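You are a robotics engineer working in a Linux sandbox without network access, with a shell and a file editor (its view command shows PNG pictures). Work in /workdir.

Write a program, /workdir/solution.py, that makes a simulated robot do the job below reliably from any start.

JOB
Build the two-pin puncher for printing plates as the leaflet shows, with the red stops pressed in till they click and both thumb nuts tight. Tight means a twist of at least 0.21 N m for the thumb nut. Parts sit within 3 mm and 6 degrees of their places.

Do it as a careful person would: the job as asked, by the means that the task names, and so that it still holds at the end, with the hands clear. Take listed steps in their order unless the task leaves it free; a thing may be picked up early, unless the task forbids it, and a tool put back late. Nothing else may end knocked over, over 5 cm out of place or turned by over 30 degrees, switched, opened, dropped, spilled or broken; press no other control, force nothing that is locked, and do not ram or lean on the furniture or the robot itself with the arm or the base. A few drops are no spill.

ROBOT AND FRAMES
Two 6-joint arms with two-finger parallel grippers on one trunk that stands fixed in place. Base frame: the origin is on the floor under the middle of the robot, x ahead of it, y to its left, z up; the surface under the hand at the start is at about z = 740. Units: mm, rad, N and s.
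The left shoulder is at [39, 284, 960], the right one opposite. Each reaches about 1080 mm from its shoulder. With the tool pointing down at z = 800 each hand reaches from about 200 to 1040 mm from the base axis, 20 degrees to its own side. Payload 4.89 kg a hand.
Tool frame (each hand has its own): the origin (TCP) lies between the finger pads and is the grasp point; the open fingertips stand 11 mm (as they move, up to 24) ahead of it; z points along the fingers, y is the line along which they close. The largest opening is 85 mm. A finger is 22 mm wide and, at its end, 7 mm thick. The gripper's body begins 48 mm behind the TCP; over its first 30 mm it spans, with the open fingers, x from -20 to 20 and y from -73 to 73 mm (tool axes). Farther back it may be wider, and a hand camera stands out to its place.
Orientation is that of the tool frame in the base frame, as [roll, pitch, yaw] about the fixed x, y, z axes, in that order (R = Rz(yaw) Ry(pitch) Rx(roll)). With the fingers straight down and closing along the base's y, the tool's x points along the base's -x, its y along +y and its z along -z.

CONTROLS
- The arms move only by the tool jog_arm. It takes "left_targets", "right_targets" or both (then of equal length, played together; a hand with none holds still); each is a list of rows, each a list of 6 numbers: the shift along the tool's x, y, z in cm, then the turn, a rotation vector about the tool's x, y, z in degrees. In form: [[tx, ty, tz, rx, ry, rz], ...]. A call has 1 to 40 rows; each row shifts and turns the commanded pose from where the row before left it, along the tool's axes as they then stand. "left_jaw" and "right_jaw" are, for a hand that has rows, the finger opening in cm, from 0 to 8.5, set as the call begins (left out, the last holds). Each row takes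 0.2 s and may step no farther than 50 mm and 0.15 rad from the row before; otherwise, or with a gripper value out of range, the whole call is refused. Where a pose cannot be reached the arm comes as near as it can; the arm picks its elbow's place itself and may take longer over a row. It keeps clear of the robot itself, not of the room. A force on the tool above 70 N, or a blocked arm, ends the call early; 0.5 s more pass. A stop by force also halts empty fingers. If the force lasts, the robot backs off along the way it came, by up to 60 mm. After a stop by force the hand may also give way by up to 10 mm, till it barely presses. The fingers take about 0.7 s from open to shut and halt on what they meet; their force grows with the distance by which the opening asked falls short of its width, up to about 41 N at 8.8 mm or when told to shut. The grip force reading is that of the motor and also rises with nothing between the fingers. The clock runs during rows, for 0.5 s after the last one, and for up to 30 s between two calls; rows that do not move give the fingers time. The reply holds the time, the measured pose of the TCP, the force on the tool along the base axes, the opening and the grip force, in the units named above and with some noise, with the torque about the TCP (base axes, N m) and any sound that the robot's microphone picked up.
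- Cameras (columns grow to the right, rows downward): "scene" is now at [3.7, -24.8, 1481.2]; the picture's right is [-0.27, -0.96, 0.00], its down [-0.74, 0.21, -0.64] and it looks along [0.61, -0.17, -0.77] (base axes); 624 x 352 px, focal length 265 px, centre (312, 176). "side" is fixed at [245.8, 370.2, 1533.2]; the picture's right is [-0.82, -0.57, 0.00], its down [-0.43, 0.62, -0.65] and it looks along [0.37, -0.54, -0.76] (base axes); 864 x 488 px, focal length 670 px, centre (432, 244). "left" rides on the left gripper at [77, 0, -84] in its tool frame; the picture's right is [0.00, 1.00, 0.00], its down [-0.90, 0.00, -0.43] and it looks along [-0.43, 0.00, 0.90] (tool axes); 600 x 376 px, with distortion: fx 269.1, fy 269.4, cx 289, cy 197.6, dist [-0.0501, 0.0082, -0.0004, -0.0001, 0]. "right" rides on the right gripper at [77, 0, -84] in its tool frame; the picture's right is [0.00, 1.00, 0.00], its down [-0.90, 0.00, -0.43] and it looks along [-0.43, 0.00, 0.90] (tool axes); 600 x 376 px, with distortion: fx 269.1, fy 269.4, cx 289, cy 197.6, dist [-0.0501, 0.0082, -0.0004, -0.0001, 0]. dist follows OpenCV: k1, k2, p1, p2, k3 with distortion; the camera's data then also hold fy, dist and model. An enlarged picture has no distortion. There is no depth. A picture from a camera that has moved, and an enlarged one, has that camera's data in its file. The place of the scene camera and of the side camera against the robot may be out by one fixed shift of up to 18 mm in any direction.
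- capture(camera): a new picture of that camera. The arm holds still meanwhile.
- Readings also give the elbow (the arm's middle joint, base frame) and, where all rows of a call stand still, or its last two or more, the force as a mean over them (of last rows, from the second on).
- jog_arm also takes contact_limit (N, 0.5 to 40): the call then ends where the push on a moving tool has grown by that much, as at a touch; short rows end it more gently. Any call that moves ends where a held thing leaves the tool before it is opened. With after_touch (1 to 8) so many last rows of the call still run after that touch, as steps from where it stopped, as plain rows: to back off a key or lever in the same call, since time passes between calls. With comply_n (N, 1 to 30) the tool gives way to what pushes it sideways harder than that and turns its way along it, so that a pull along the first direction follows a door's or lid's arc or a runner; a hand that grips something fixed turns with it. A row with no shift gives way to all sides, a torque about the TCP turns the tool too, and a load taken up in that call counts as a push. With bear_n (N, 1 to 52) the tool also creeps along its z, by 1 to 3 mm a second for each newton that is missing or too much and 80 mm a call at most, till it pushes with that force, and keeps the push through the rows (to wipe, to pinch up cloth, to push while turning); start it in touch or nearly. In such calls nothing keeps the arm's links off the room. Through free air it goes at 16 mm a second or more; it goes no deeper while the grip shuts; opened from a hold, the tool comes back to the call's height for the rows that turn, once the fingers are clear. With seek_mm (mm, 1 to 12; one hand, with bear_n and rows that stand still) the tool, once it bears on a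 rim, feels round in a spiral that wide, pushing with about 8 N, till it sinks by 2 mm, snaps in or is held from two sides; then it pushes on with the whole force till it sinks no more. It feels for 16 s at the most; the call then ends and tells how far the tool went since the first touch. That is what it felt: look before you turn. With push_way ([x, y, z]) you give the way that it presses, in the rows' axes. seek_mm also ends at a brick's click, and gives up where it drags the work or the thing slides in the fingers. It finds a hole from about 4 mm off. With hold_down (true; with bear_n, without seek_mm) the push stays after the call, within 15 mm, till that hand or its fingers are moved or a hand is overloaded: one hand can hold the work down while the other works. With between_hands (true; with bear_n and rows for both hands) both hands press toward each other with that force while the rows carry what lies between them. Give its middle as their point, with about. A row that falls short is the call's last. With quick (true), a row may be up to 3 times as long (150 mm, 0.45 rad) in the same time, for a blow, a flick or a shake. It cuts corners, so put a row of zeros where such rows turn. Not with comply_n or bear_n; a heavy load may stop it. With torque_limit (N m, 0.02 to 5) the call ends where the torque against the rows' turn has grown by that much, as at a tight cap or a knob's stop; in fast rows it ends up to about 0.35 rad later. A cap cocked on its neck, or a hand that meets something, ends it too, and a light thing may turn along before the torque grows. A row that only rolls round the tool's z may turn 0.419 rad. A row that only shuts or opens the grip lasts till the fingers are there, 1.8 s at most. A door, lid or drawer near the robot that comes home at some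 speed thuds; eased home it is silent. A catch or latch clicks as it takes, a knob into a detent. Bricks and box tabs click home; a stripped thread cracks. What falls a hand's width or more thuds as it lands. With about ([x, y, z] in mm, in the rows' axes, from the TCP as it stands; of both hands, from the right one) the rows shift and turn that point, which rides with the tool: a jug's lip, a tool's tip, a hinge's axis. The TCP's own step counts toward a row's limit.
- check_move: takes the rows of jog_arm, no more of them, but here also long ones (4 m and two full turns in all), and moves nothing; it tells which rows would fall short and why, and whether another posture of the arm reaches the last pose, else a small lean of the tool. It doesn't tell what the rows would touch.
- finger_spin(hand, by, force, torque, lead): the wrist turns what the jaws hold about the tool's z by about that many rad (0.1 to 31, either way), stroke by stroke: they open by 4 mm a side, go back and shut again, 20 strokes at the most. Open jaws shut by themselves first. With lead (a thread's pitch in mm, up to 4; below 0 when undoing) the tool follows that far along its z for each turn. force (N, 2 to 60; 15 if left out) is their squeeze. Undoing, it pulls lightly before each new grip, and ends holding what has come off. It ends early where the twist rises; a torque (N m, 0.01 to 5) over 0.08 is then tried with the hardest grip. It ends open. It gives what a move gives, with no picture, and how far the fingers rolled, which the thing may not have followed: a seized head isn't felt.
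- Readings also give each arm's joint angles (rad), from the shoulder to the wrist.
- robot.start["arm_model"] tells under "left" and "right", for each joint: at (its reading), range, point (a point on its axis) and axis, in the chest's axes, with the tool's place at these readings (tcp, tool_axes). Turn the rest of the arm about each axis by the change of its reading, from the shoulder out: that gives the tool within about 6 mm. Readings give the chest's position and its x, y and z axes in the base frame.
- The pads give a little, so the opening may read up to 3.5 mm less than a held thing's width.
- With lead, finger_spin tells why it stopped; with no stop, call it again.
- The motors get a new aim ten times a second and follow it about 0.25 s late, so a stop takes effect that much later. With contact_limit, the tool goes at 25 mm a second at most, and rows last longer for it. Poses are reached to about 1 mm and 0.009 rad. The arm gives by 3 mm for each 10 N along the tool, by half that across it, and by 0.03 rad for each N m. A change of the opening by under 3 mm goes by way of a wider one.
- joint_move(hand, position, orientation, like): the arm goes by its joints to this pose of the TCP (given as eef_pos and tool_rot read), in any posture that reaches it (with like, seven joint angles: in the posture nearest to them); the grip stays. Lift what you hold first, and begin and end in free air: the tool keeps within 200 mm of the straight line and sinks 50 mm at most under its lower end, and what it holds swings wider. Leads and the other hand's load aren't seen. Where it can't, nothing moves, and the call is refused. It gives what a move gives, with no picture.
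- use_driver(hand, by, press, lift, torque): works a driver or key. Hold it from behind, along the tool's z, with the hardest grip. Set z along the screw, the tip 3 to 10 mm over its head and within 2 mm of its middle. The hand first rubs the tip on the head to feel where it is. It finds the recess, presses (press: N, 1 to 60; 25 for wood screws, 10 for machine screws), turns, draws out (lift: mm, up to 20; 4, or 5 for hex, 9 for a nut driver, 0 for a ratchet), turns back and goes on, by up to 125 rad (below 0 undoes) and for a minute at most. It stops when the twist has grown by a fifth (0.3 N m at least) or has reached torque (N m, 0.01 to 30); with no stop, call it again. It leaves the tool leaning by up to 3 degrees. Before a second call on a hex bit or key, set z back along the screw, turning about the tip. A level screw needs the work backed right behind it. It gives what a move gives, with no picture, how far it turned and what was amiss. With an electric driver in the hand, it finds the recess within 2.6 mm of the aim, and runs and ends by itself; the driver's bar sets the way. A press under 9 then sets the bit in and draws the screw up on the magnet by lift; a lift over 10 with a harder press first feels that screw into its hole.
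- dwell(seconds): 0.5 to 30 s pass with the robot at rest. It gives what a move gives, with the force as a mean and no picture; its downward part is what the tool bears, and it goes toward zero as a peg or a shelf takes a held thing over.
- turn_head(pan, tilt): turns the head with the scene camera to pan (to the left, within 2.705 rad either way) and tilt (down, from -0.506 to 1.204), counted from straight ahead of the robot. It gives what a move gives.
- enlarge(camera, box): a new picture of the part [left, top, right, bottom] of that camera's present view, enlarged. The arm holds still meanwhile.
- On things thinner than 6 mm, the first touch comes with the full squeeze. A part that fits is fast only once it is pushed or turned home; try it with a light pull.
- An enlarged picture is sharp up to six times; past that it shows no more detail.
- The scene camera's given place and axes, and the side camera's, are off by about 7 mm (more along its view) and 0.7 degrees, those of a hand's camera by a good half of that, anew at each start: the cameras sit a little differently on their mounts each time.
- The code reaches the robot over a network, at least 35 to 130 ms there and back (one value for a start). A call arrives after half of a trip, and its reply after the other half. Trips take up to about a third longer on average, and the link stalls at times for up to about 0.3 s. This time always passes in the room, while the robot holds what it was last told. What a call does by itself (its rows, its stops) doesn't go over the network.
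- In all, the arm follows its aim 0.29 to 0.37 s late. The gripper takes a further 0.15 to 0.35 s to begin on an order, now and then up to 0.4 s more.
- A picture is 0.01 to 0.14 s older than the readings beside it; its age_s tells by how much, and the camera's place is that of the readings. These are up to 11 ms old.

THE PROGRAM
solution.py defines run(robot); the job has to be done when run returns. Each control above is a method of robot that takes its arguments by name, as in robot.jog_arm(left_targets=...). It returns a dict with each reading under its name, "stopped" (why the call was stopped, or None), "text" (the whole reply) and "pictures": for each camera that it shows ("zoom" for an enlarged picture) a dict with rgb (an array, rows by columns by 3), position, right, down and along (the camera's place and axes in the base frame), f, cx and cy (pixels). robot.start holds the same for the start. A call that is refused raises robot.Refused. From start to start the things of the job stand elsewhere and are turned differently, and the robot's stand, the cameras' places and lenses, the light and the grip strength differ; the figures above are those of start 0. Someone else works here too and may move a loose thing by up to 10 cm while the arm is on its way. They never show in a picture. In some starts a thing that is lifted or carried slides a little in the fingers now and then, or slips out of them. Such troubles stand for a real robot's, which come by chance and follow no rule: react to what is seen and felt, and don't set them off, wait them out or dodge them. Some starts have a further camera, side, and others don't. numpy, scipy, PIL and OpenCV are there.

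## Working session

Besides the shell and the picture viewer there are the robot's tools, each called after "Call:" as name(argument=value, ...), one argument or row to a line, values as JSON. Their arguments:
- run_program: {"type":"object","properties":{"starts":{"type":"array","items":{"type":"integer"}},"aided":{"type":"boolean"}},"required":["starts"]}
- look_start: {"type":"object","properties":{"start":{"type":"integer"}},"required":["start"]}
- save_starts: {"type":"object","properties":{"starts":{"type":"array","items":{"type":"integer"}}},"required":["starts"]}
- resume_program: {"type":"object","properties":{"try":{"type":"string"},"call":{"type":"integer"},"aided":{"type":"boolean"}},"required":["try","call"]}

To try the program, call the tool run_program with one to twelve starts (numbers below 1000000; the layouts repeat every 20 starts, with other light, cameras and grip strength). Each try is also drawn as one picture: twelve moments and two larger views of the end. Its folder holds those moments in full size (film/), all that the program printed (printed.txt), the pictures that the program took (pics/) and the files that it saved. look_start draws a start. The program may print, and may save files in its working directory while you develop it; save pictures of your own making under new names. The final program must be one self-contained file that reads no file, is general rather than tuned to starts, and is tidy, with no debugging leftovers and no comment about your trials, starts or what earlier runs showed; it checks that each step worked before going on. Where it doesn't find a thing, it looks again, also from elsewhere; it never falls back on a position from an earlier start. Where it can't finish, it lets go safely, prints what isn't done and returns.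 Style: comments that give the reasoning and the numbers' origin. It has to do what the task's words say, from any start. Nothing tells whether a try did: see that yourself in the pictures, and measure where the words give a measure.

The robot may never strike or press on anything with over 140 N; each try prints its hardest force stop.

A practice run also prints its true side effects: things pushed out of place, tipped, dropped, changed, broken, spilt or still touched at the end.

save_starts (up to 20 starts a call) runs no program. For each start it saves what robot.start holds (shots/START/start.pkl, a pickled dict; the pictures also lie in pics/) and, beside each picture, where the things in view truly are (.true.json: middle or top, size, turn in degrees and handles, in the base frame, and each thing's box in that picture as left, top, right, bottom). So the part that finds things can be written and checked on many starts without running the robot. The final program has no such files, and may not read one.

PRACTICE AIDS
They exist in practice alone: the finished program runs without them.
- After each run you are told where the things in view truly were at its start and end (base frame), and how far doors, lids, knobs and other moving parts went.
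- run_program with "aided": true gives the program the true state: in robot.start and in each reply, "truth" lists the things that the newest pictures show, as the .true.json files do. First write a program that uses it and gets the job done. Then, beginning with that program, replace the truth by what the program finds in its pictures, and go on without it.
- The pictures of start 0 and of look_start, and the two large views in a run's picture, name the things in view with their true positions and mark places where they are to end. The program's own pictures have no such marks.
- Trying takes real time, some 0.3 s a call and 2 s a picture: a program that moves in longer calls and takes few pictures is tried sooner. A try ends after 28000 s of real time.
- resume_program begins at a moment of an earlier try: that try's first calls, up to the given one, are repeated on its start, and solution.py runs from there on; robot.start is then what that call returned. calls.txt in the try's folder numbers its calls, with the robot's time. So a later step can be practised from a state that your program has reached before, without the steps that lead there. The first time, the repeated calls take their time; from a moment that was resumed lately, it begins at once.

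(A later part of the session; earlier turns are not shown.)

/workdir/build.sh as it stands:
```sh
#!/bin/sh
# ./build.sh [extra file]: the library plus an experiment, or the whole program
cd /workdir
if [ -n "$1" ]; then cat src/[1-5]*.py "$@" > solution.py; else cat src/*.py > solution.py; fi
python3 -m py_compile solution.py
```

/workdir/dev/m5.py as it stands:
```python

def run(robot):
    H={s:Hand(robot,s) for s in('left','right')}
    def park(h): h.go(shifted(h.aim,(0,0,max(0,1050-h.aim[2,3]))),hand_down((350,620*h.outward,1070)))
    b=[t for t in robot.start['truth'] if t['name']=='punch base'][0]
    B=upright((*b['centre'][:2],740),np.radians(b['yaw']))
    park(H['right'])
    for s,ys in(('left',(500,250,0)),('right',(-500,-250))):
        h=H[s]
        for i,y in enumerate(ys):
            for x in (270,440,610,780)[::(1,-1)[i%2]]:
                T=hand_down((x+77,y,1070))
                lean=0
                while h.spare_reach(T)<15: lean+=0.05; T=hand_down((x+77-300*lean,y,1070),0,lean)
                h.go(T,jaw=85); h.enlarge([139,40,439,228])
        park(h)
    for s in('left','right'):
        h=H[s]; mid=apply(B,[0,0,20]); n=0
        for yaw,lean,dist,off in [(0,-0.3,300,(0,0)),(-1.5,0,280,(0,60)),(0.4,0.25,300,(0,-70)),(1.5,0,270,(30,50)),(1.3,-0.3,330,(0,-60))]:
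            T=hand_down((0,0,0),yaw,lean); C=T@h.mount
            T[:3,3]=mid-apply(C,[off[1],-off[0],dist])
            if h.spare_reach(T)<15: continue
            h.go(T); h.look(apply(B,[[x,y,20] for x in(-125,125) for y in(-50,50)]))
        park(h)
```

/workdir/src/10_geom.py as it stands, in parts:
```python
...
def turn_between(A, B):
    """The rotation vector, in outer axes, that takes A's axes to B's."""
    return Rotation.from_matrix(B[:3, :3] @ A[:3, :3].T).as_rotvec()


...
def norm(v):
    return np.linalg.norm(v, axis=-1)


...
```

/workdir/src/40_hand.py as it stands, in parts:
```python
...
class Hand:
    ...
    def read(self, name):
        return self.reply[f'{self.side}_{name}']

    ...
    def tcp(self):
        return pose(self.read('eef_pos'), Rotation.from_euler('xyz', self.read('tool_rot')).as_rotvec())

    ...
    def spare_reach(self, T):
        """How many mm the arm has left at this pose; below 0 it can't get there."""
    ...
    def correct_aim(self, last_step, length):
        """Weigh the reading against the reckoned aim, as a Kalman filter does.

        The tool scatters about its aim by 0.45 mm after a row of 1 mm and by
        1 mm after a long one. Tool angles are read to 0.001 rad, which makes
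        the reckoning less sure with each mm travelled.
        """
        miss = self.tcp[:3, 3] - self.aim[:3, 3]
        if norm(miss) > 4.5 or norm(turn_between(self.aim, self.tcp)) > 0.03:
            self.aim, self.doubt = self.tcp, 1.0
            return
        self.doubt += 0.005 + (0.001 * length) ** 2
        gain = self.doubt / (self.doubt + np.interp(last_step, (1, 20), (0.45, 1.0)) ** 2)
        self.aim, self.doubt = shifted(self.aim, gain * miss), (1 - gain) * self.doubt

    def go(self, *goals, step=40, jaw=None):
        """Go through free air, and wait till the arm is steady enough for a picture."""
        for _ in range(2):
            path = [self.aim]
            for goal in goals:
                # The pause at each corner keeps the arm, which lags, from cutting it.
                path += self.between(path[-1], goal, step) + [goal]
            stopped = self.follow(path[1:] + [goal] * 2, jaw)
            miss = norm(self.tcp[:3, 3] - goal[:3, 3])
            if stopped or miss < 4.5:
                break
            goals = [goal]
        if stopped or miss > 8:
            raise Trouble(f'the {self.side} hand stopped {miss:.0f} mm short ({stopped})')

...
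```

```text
truly, at the start (base frame, mm): punch base middle [610.0, -13.0, 770.0], turned 103.0 degrees; guide plate middle [823.0, -57.0, 746.0], turned -91.0 degrees; punch die middle [666.0, 244.0, 750.0], turned 112.0 degrees; spacer middle [764.0, -21.0, 747.0], turned -169.0 degrees; die spring middle [464.0, -207.0, 752.0], turned -119.0 degrees; punch pin middle [833.0, 90.0, 766.0], turned 178.0 degrees; punch die middle [728.0, 50.0, 750.0], turned 54.0 degrees; spacer middle [670.0, -176.0, 747.0], turned -164.0 degrees; die spring middle [885.0, -61.0, 752.0], turned 80.0 degrees; punch pin middle [617.0, 273.0, 766.0], turned -64.0 degrees; press bar middle [806.0, -380.0, 760.0], turned -168.0 degrees; back stop middle [864.0, 284.0, 780.0], turned 67.0 degrees; thumb nut middle [555.0, -302.0, 747.0], turned 83.0 degrees; back stop middle [848.0, 247.0, 780.0], turned 67.0 degrees; thumb nut middle [704.0, -225.0, 747.0], turned -63.0 degrees; red roller middle [730.0, 360.0, 767.0], turned 0.0 degrees
truly, at the end (base frame, mm): punch base middle [610.0, -13.0, 770.0], turned 103.0 degrees; guide plate middle [823.0, -57.0, 746.0], turned -91.0 degrees; punch die middle [666.0, 244.0, 750.0], turned 112.0 degrees; spacer middle [764.0, -21.0, 747.0], turned -169.0 degrees; die spring middle [464.0, -207.0, 752.0], turned -119.0 degrees; punch pin middle [833.0, 90.0, 766.0], turned 178.0 degrees; punch die middle [728.0, 50.0, 750.0], turned 54.0 degrees; spacer middle [670.0, -176.0, 747.0], turned -164.0 degrees; die spring middle [885.0, -61.0, 752.0], turned 80.0 degrees; punch pin middle [617.0, 273.0, 766.0], turned -64.0 degrees; press bar middle [806.0, -380.0, 760.0], turned -168.0 degrees; back stop middle [864.0, 284.0, 780.0],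 turned 67.0 degrees; thumb nut middle [555.0, -302.0, 747.0], turned 83.0 degrees; back stop middle [848.0, 247.0, 780.0], turned 67.0 degrees; thumb nut middle [704.0, -225.0, 747.0], turned -63.0 degrees; brown box left lid wing middle [412.0, -645.0, 741.0], turned to 0.0 degrees (shut 90.0, open 0.0)
truly, parts that move: brown box left lid wing turns from 90 (shut) to 0 (open) degrees: 0 at the start, 0 to 0 on the way, 0 at the end; brown box lid flap turns from 90 (shut) to 0 (open) degrees: 0 at the start, 0 to 0 on the way, 0 at the end; brown box right lid wing turns from 90 (shut) to 0 (open) degrees: 0 at the start, 0 to 0 on the way, 0 at the end
r jaw=8.5 -> [ 855.7 -500.5 1072.7] e[-1.3 -0.5  2.7] r[-1. -0.  2.] w85.2 g0.1 F[0.0, 0.5, 0.6] M[0.01, -0.04, 0.01] 
  #35 pic
  #36 t53.2 r jog 10r jaw=8.5 -> [ 857.8 -250.5 1069.1] e[ 0.8 -0.5 -0.9] r[-1.  0. -0.] w85.2 g0.2 F[-0.4, 0.4, -0.1] M[0.0, 0.01, 0.0] 
  #37 pic
  #38 t55.5 r jog 8r jaw=8.5 -> [ 684.6 -249.2 1068.5] e[-2.4  0.8 -1.5] r[-1.  0. -0.] w85.2 g0.2 F[-0.5, -0.8, 0.6] M[-0.01, 0.0, 0.02] 
  #39 pic
  #40 t57.9 r jog 8r jaw=8.5 -> [ 516.8 -252.1 1071.9] e[-0.2 -2.1  1.9] r[-1. -0.  2.] w85.2 g0.0 F[-0.9, 0.5, -0.3] M[-0.03, 0.02, 0.0] 
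  #41 pic
  #42 t60.3 r jog 8r jaw=8.5 -> [ 346.9 -251.  1068.7] e[-0.1 -1.  -1.3] r[-1.  0. -0.] w85.2 g0.0 F[0.1, -0.9, 0.5] M[0.0, -0.01, 0.0] 
  #43 pic
  #44 t64.1 r jog 15r -> [ 348.4 -620.3 1068.9] e[-1.6 -0.3 -1.1] r[-1.  0. -0.] w85.2 g0.1 F[0.4, -0.9, 0.2] M[0.01, 0.02, 0.01] 
  #45 t69.1 l jog 21r -> [616.9 -12.8 954.7] e[1.5 0.2 0.9] r[-2. -7. -1.] w85.4 g0.0 F[-0.2, 0.2, 0.2] M[0.0, 0.0, 0.01] 
  #46 pic
  #47 t72.7 l jog 14r -> [545.   26.  928.5] e[-2.1 -0.2 -0.2] r[-2. -2.  0.] w85.4 g0.0 F[1.0, -0.1, 0.4] M[0.0, 0.06, 0.0] 
  #48 pic
  #49 t76.9 l jog 17r -> [494.5  12.8 928. ] e[ 0.9 -1.  -0.1] r[-1.  1. -4.] w85.4 g0.0 F[0.9, 0.1, -0.3] M[-0.02, 0.06, 0.01] 
  #50 pic
  #51 t80.1 l jog 12r -> [659.8 -28.9 932.1] e[ 0.8 -0.2 -0.5] r[-2. -0. -2.] w85.4 g0.1 F[0.3, 0.6, 0.0] M[0.0, 0.01, 0.0] 
  #52 pic
  #53 t82.3 l jog 7r -> [552.    4.2 980.3] e[-0.5  0.2 -3.2] r[ 1.  1. -1.] w85.4 g0.0 F[0.3, 0.0, 0.7] M[-0.01, -0.01, 0.0] 
  #54 pic
  #55 t87.7 l jog 23r -> [ 350.3  617.5 1069.9] e[ 0.3 -2.5 -0.1] r[-2. -2. -2.] w85.4 g0.0 F[-0.5, 0.3, -0.3] M[0.01, -0.01, -0.04] 
  #56 t92.4 r jog 20r -> [613.8  -9.5 954.5] e[-1.6  3.5  0.7] r[ 2. -2.  1.] w85.2 g0.1 F[-0.8, 0.4, 0.8] M[0.02, -0.01, 0.0] 
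  #57 pic
  #58 t96.0 r jog 14r -> [547.   23.1 929.7] e[-0.1 -3.1  1. ] r[-2.  1.  4.] w85.2 g0.1 F[-0.1, -0.1, 0.3] M[-0.01, -0.02, 0.01] 
  #59 pic
  #60 t100.1 r jog 17r -> [494.4  15.4 926.9] e[ 0.8  1.6 -1.2] r[ 4. -4.  0.] w85.2 g0.0 F[0.9, 0.2, -0.1] M[0.02, 0.03, 0.0] 
  #61 pic
  #62 t103.4 r jog 12r -> [659.  -29.8 932.1] e[-0.  -1.1 -0.5] r[ 4.  0. -0.] w85.2 g0.2 F[-0.2, -0.2, -0.3] M[0.0, -0.01, 0.02] 
  #63 pic
  #64 t105.6 r jog 7r -> [552.9   3.3 983.3] e[ 0.4 -0.7 -0.2] r[-2.  2.  1.] w85.2 g0.0 F[-0.8, 0.4, 0.5] M[0.02, -0.02, 0.03] 
  #65 pic
  #66 t111.0 r jog 23r -> [ 348.4 -620.4 1070. ] e[-1.6 -0.4  0. ] r[-2.  0. -3.] w85.2 g0.0 F[-0.3, 0.5, -0.3] M[-0.03, -0.04, -0.03]

start 8: the program ran to its end; ended at 110 s after 63 calls; force stops 0; side effects: none; picture: runs/014_start8/film.png
truly, at the start (base frame, mm): punch base middle [720.0, 60.0, 770.0], turned -90.0 degrees; guide plate middle [869.0, 9.0, 746.0], turned -89.0 degrees; punch die middle [628.0, 27.0, 750.0], turned 117.0 degrees; spacer middle [695.0, 256.0, 747.0], turned -157.0 degrees; die spring middle [806.0, 5.0, 752.0], turned -161.0 degrees; punch pin middle [809.0, 71.0, 766.0], turned 97.0 degrees; punch die middle [612.0, 70.0, 750.0], turned -143.0 degrees; spacer middle [847.0, 194.0, 747.0], turned -15.0 degrees; die spring middle [512.0, -36.0, 752.0], turned -20.0 degrees; punch pin middle [801.0, 166.0, 766.0], turned 139.0 degrees; press bar middle [841.0, -222.0, 760.0], turned 120.0 degrees; back stop middle [831.0, 367.0, 780.0], turned 118.0 degrees; thumb nut middle [757.0, -179.0, 747.0], turned 172.0 degrees; back stop middle [849.0, 332.0, 780.0], turned 118.0 degrees; thumb nut middle [590.0, -21.0, 747.0], turned 55.0 degrees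; brown box lid flap middle [570.0, -449.0, 741.0], turned to 0.0 degrees (shut 90.0, open 0.0)
truly, at the end (base frame, mm): punch base middle [720.0, 60.0, 770.0], turned -90.0 degrees; guide plate middle [869.0, 9.0, 746.0], turned -89.0 degrees; punch die middle [628.0, 27.0, 750.0], turned 117.0 degrees; spacer middle [695.0, 256.0, 747.0], turned -157.0 degrees; die spring middle [806.0, 5.0, 752.0], turned -161.0 degrees; punch pin middle [809.0, 71.0, 766.0], turned 97.0 degrees; punch die middle [612.0, 70.0, 750.0], turned -143.0 degrees; spacer middle [847.0, 194.0, 747.0], turned -15.0 degrees; die spring middle [512.0, -36.0, 752.0], turned -20.0 degrees; punch pin middle [801.0, 166.0, 766.0], turned 139.0 degrees; press bar middle [841.0, -222.0, 760.0], turned 120.0 degrees; back stop middle [831.0, 367.0, 780.0], turned 118.0 degrees; thumb nut middle [757.0, -179.0, 747.0], turned 172.0 degrees; back stop middle [849.0, 332.0, 780.0], turned 118.0 degrees; thumb nut middle [590.0, -21.0, 747.0], turned 55.0 degrees; brown box left back ear middle [451.0, -654.0, 741.0], turned to 0.0 degrees (shut 90.0, open 0.0)
truly, parts that move: brown box lid flap turns from 90 (shut) to 0 (open) degrees: 0 at the start, 0 to 0 on the way, 0 at the end; brown box left back ear turns from 90 (shut) to 0 (open) degrees: 0 at the start, 0 to 0 on the way, 0 at the end; brown box left lid wing turns from 90 (shut) to 0 (open) degrees: 0 at the start, 0 to 0 on the way, 0 at the end; brown box right lid wing turns from 90 (shut) to 0 (open) degrees: 0 at the start, 0 to 0 on the way, 0 at the end
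> [ 686.8 -499.3 1070.9] e[-0.2  0.7  0.9] r[-1. -0.  0.] w85.3 g0.1 F[-0.1, 0.4, 0.3] M[0.01, 0.01, 0.0] 
  #32 pic
  #33 t50.9 r jog 8r jaw=8.5 -> [ 855.5 -502.  1069.9] e[-1.5 -2.  -0.1] r[-1. -0.  0.] w85.3 g0.0 F[-1.0, 0.7, -0.6] M[0.02, 0.01, 0.02] 
  #34 pic
  #35 t53.8 r jog 10r jaw=8.5 -> [ 857.1 -248.  1070.3] e[0.1 2.  0.3] r[-1. -0.  0.] w85.3 g0.0 F[0.6, 0.2, -0.3] M[0.02, 0.02, 0.01] 
  #36 pic
  #37 t56.3 r jog 8r jaw=8.5 -> [ 687.1 -250.3 1070.6] e[ 0.1 -0.3  0.6] r[-1. -0.  0.] w85.3 g0.1 F[-1.3, 0.4, 0.7] M[0.01, -0.03, -0.01] 
  #38 pic
  #39 t58.8 r jog 8r jaw=8.5 -> [ 519.3 -250.8 1069.7] e[ 2.3 -0.8 -0.3] r[-1. -0.  0.] w85.3 g0.1 F[-0.5, -0.3, 0.5] M[-0.01, 0.0, -0.03] 
  #40 pic
  #41 t61.3 r jog 8r jaw=8.5 -> [ 347.4 -250.1 1069. ] e[ 0.4 -0.1 -1. ] r[-1. -0.  0.] w85.3 g0.1 F[0.7, -0.4, 0.1] M[-0.04, -0.02, 0.0] 
  #42 pic
  #43 t65.2 r jog 15r -> [ 350.  -620.8 1069.3] e[ 0.  -0.8 -0.7] r[-1. -0.  0.] w85.3 g0.1 F[0.9, -0.2, 0.6] M[0.0, 0.02, 0.02] 
  #44 t70.1 l jog 21r -> [726.   58.6 955.1] e[ 0.6 -1.4  1.3] r[-2. -1. -5.] w85.3 g0.1 F[-0.2, -0.4, 0.6] M[0.0, 0.0, 0.01] 
  #45 pic
  #46 t73.8 l jog 14r -> [658.5  99.6 928.7] e[ 1.4  0.4 -0. ] r[ 2. -0. -2.] w85.3 g0.0 F[0.0, -0.6, -0.4] M[-0.03, 0.02, 0.0] 
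  #47 pic
  #48 t78.2 l jog 17r -> [603.4  87.1 928.1] e[-0.2  0.3  0. ] r[ 3. -4. -2.] w85.3 g0.0 F[0.0, -0.3, -0.5] M[0.0, -0.01, -0.02] 
  #49 pic
  #50 t81.5 l jog 12r -> [767.6  44.7 932.2] e[-1.4  0.4 -0.4] r[-0. -2.  1.] w85.3 g0.1 F[-0.2, -0.9, 0.6] M[0.01, -0.01, 0.02] 
  #51 pic
  #52 t83.8 l jog 7r -> [662.7  77.  983.1] e[ 0.2 -0.  -0.4] r[-2. -0. -0.] w85.3 g0.2 F[0.5, 0.5, -0.1] M[0.0, 0.01, -0.02] 
  #53 pic
  #54 t89.1 l jog 22r -> [ 349.3  619.9 1068.9] e[-0.7 -0.1 -1.1] r[-4.  0. -2.] w85.3 g0.1 F[-0.2, 0.1, 0.4] M[0.02, 0.0, -0.02] 
  #55 t94.4 r jog 23r -> [657.6 101.2 926.6] e[ 0.5  2.  -2.1] r[ 1. -2. -5.] w85.3 g0.0 F[0.1, 0.5, 0.0] M[-0.02, -0.01, -0.03] 
  #56 pic
  #57 t98.7 r jog 17r -> [604.3  86.2 928.2] e[ 0.7 -0.6  0.1] r[3. 2. 2.] w85.3 g0.1 F[-0.1, -0.4, 0.2] M[0.0, 0.0, -0.04] 
  #58 pic
  #59 t102.0 r jog 12r -> [768.2  43.8 934.1] e[-0.8 -0.5  1.5] r[ 0.  4. -4.] w85.3 g0.1 F[0.2, 0.0, 0.2] M[-0.04, -0.01, 0.02] 
  #60 pic
  #61 t104.3 r jog 7r -> [664.6  75.3 982.4] e[ 2.1 -1.7 -1.1] r[0. 0. 2.] w85.3 g0.0 F[0.2, 0.3, -0.3] M[0.0, -0.02, -0.01] 
  #62 pic
  #63 t110.4 r jog 26r -> [ 347.3 -618.2 1070.4] e[-2.7  1.8  0.4] r[-2.  2.  2.] w85.3 g0.0 F[0.2, 0.3, -0.2] M[0.03, -0.01, -0.03]

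start 9: the program ran to its end; ended at 112 s after 66 calls; force stops 0; side effects: none; picture: runs/014_start9/film.png
truly, at the start (base frame, mm): punch base middle [620.0, -140.0, 770.0], turned -90.0 degrees; guide plate middle [769.0, -196.0, 746.0], turned -119.0 degrees; punch die middle [797.0, 22.0, 750.0], turned -33.0 degrees; spacer middle [509.0, -75.0, 747.0], turned -106.0 degrees; die spring middle [733.0, -50.0, 752.0], turned 102.0 degrees; punch pin middle [530.0, 91.0, 766.0], turned -142.0 degrees; punch die middle [625.0, 140.0, 750.0], turned -75.0 degrees; spacer middle [478.0, 6.0, 747.0], turned -177.0 degrees; die spring middle [628.0, -470.0, 752.0], turned 71.0 degrees; punch pin middle [769.0, 85.0, 766.0], turned -19.0 degrees; press bar middle [718.0, -529.0, 760.0], turned 98.0 degrees; back stop middle [706.0, 178.0, 780.0], turned 90.0 degrees; thumb nut middle [575.0, -444.0, 747.0], turned -147.0 degrees; back stop middle [706.0, 138.0, 780.0], turned 90.0 degrees; thumb nut middle [500.0, -154.0, 747.0], turned -9.0 degrees; red roller middle [680.0, 260.0, 767.0], turned 0.0 degrees
truly, at the end (base frame, mm): punch base middle [620.0, -140.0, 770.0], turned -90.0 degrees; guide plate middle [769.0, -196.0, 746.0], turned -119.0 degrees; punch die middle [797.0, 22.0, 750.0], turned -33.0 degrees; spacer middle [509.0, -75.0, 747.0], turned -106.0 degrees; die spring middle [733.0, -50.0, 752.0], turned 102.0 degrees; punch pin middle [530.0, 91.0, 766.0], turned -142.0 degrees; punch die middle [625.0, 140.0, 750.0], turned -75.0 degrees; spacer middle [478.0, 6.0, 747.0], turned -177.0 degrees; die spring middle [628.0, -470.0, 752.0], turned 71.0 degrees; punch pin middle [769.0, 85.0, 766.0], turned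 -19.0 degrees; press bar middle [718.0, -529.0, 760.0], turned 98.0 degrees; back stop middle [706.0, 178.0, 780.0], turned 90.0 degrees; thumb nut middle [575.0, -444.0, 747.0], turned -147.0 degrees; back stop middle [706.0, 138.0, 780.0], turned 90.0 degrees; thumb nut middle [500.0, -154.0, 747.0], turned -9.0 degrees; knurled knob middle [603.0, 665.0, 849.0], turned -90.0 degrees
truly, parts that move: brown box lid flap turns from 90 (shut) to 0 (open) degrees: 0 at the start, 0 to 0 on the way, 0 at the end; brown box left lid wing turns from 90 (shut) to 0 (open) degrees: 0 at the start, 0 to 0 on the way, 0 at the end
.9  1.9  2.1] r[ 1. -0. -1.] w85.0 g0.1 F[0.7, -0.7, 0.4] M[0.0, 0.01, 0.02] 
  #35 pic
  #36 t53.9 r jog 10r jaw=8.5 -> [ 856.2 -249.9 1066.7] e[-0.8  0.1 -3.3] r[ 1. -0. -1.] w85.0 g0.1 F[0.3, 0.2, 0.6] M[0.02, 0.01, -0.01] 
  #37 pic
  #38 t56.3 r jog 8r jaw=8.5 -> [ 686.6 -251.3 1069.7] e[-0.4 -1.3 -0.3] r[ 1. -0. -1.] w85.0 g0.1 F[-0.6, -0.4, -0.4] M[0.03, 0.01, 0.0] 
  #39 pic
  #40 t58.8 r jog 8r jaw=8.5 -> [ 517.6 -250.4 1069.9] e[ 0.6 -0.4 -0.1] r[ 1. -0. -1.] w85.0 g0.0 F[-0.2, -0.3, 0.4] M[-0.02, 0.01, 0.0] 
  #41 pic
  #42 t61.2 r jog 8r jaw=8.5 -> [ 344.6 -252.8 1070.4] e[-2.4 -2.8  0.4] r[ 1. -0. -1.] w85.0 g0.1 F[-0.1, 0.2, 0.1] M[0.02, 0.01, 0.04] 
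  #43 pic
  #44 t65.0 r jog 15r -> [ 348.1 -623.1 1071.7] e[-1.9 -3.1  1.7] r[ 1. -0. -1.] w85.0 g0.1 F[-0.1, 0.8, -1.1] M[-0.03, 0.02, -0.01] 
  #45 t70.5 l jog 24r -> [ 628.5 -138.2  952.3] e[ 3.1  1.8 -1.5] r[-3. -2. -3.] w85.2 g0.0 F[-0.9, 0.3, 0.2] M[-0.01, -0.01, 0.07] 
  #46 pic
  #47 t74.1 l jog 14r -> [ 556.3 -100.1  928.3] e[-0.8  0.7 -0.4] r[-0.  2. -1.] w85.2 g0.1 F[0.5, -0.2, -0.6] M[-0.01, -0.01, -0.03] 
  #48 pic
  #49 t78.4 l jog 17r -> [ 503.8 -113.9  926.3] e[ 0.2 -0.7 -1.8] r[-1. -2. -4.] w85.2 g0.0 F[-0.9, -1.3, 0.6] M[-0.02, -0.02, 0.01] 
  #50 pic
  #51 t81.6 l jog 12r -> [ 668.9 -154.5  933.3] e[-0.1  1.2  0.7] r[ 0.  4. -0.] w85.2 g0.0 F[0.2, 1.0, -0.3] M[0.01, 0.0, -0.02] 
  #52 pic
  #53 t83.8 l jog 7r -> [ 564.6 -122.9  984.3] e[2.1 0.1 0.8] r[ 4.  3. -0.] w85.2 g0.1 F[0.6, -0.1, 0.5] M[-0.02, 0.03, 0.02] 
  #54 pic
  #55 t89.9 l jog 26r -> [ 349.2  618.  1070.9] e[-0.8 -2.   0.9] r[-2.  0. -2.] w85.2 g0.1 F[0.0, 0.3, -0.1] M[0.02, -0.01, -0.01] 
  #56 t94.2 r jog 18r -> [ 626.8 -140.   950.3] e[ 1.4  0.  -3.5] r[-5. -1.  3.] w85.0 g0.0 F[-0.5, -0.2, -0.3] M[0.0, 0.02, 0.01] 
  #57 pic
  #58 t97.8 r jog 14r -> [ 558.2 -100.9  929.9] e[ 1.1 -0.1  1.2] r[-4. -2.  2.] w85.0 g0.0 F[-0.6, 0.1, -0.3] M[-0.02, -0.04, 0.0] 
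  #59 pic
  #60 t102.0 r jog 17r -> [ 502.9 -113.9  928.5] e[-0.7 -0.7  0.4] r[3. 1. 0.] w85.0 g0.0 F[-0.1, -0.8, -0.4] M[-0.02, -0.03, 0.0] 
  #61 pic
  #62 t105.2 r jog 12r -> [ 669.3 -155.   933. ] e[0.3 0.7 0.4] r[0. 2. 3.] w85.0 g0.0 F[-0.9, -0.7, -0.7] M[-0.03, 0.01, -0.03] 
  #63 pic
  #64 t107.5 r jog 7r -> [ 562.8 -123.1  984.7] e[ 0.3 -0.1  1.2] r[-2.  2. -4.] w85.0 g0.0 F[0.4, -0.6, 0.0] M[0.03, 0.0, -0.02] 
  #65 pic
  #66 t112.3 r jog 20r -> [ 351.9 -620.8 1073.4] e[ 1.9 -0.8  3.4] r[1. 2. 2.] w85.0 g0.0 F[0.1, -0.1, 0.2] M[-0.02, 0.01, -0.03]
```

```bash
cd /workdir && cat > src/15_debug.py <<'EOF'

# DEBUG-BEGIN
import pickle
np.set_printoptions(precision=2, suppress=True, linewidth=200)
CALLS = [0]
def note(*words):
    with open('trace.txt', 'a') as f: print(*words, file=f)
def trace(hand, control, args):
    CALLS[0] += 1
    r = hand.reply
    a = ' '.join(f'{len(v)}r' if 'targets' in k else f'{k.split("_")[-1]}={v:.3g}' for k, v in args.items() if k not in ('push_way', 'hand'))
    tail = r['text'].split('head pan, tilt')[-1].split('\n')[1:]
    note(f"  #{CALLS[0]} t{r['t']:.0f} {hand.side[0]} {control[:3]} {a} -> {np.array(hand.read('eef_pos'))} e{np.round(hand.tcp[:3,3]-hand.aim[:3,3],1)} w{hand.opening} g{hand.read('finger_force'):.0f} F{np.round(hand.read('contact_force'))}", ' | '.join(t[:130].replace("the force on the tool changed by as much as was asked; the commanded pose now lies on the row's line", 'TOUCH') for t in tail))
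def trace_view(hand, pic):
    CALLS[0] += 1
    pickle.dump(dict(pic={k: v for k, v in pic.items() if k != 'rgb'}, tcp=hand.tcp, mount=hand.mount, side=hand.side, opening=hand.opening, truth=hand.reply.get('truth')), open(f'v{CALLS[0]:03d}.pkl', 'wb'))
    note(f'  #{CALLS[0]} pic')
# DEBUG-END
EOF
python3 - <<'EOF'
s=open('/workdir/src/40_hand.py').read()
s=s.replace("if norm(miss) > 4.5 or norm(turn_between(self.aim, self.tcp)) > 0.03:","if norm(miss) > 7 or norm(turn_between(self.aim, self.tcp)) > 0.03:").replace("if stopped or miss < 4.5:","if stopped or miss < 7:")
open('/workdir/src/40_hand.py','w').write(s)
s=open('/workdir/dev/m5.py').read()
s=s.replace("if h.spare_reach(T)<15: continue","if h.spare_reach(T)<15 or T[1,3]*h.outward<-330: continue")
open('/workdir/dev/m5.py','w').write(s)
EOF
./build.sh dev/m5.py
```

```text
(no output)
```

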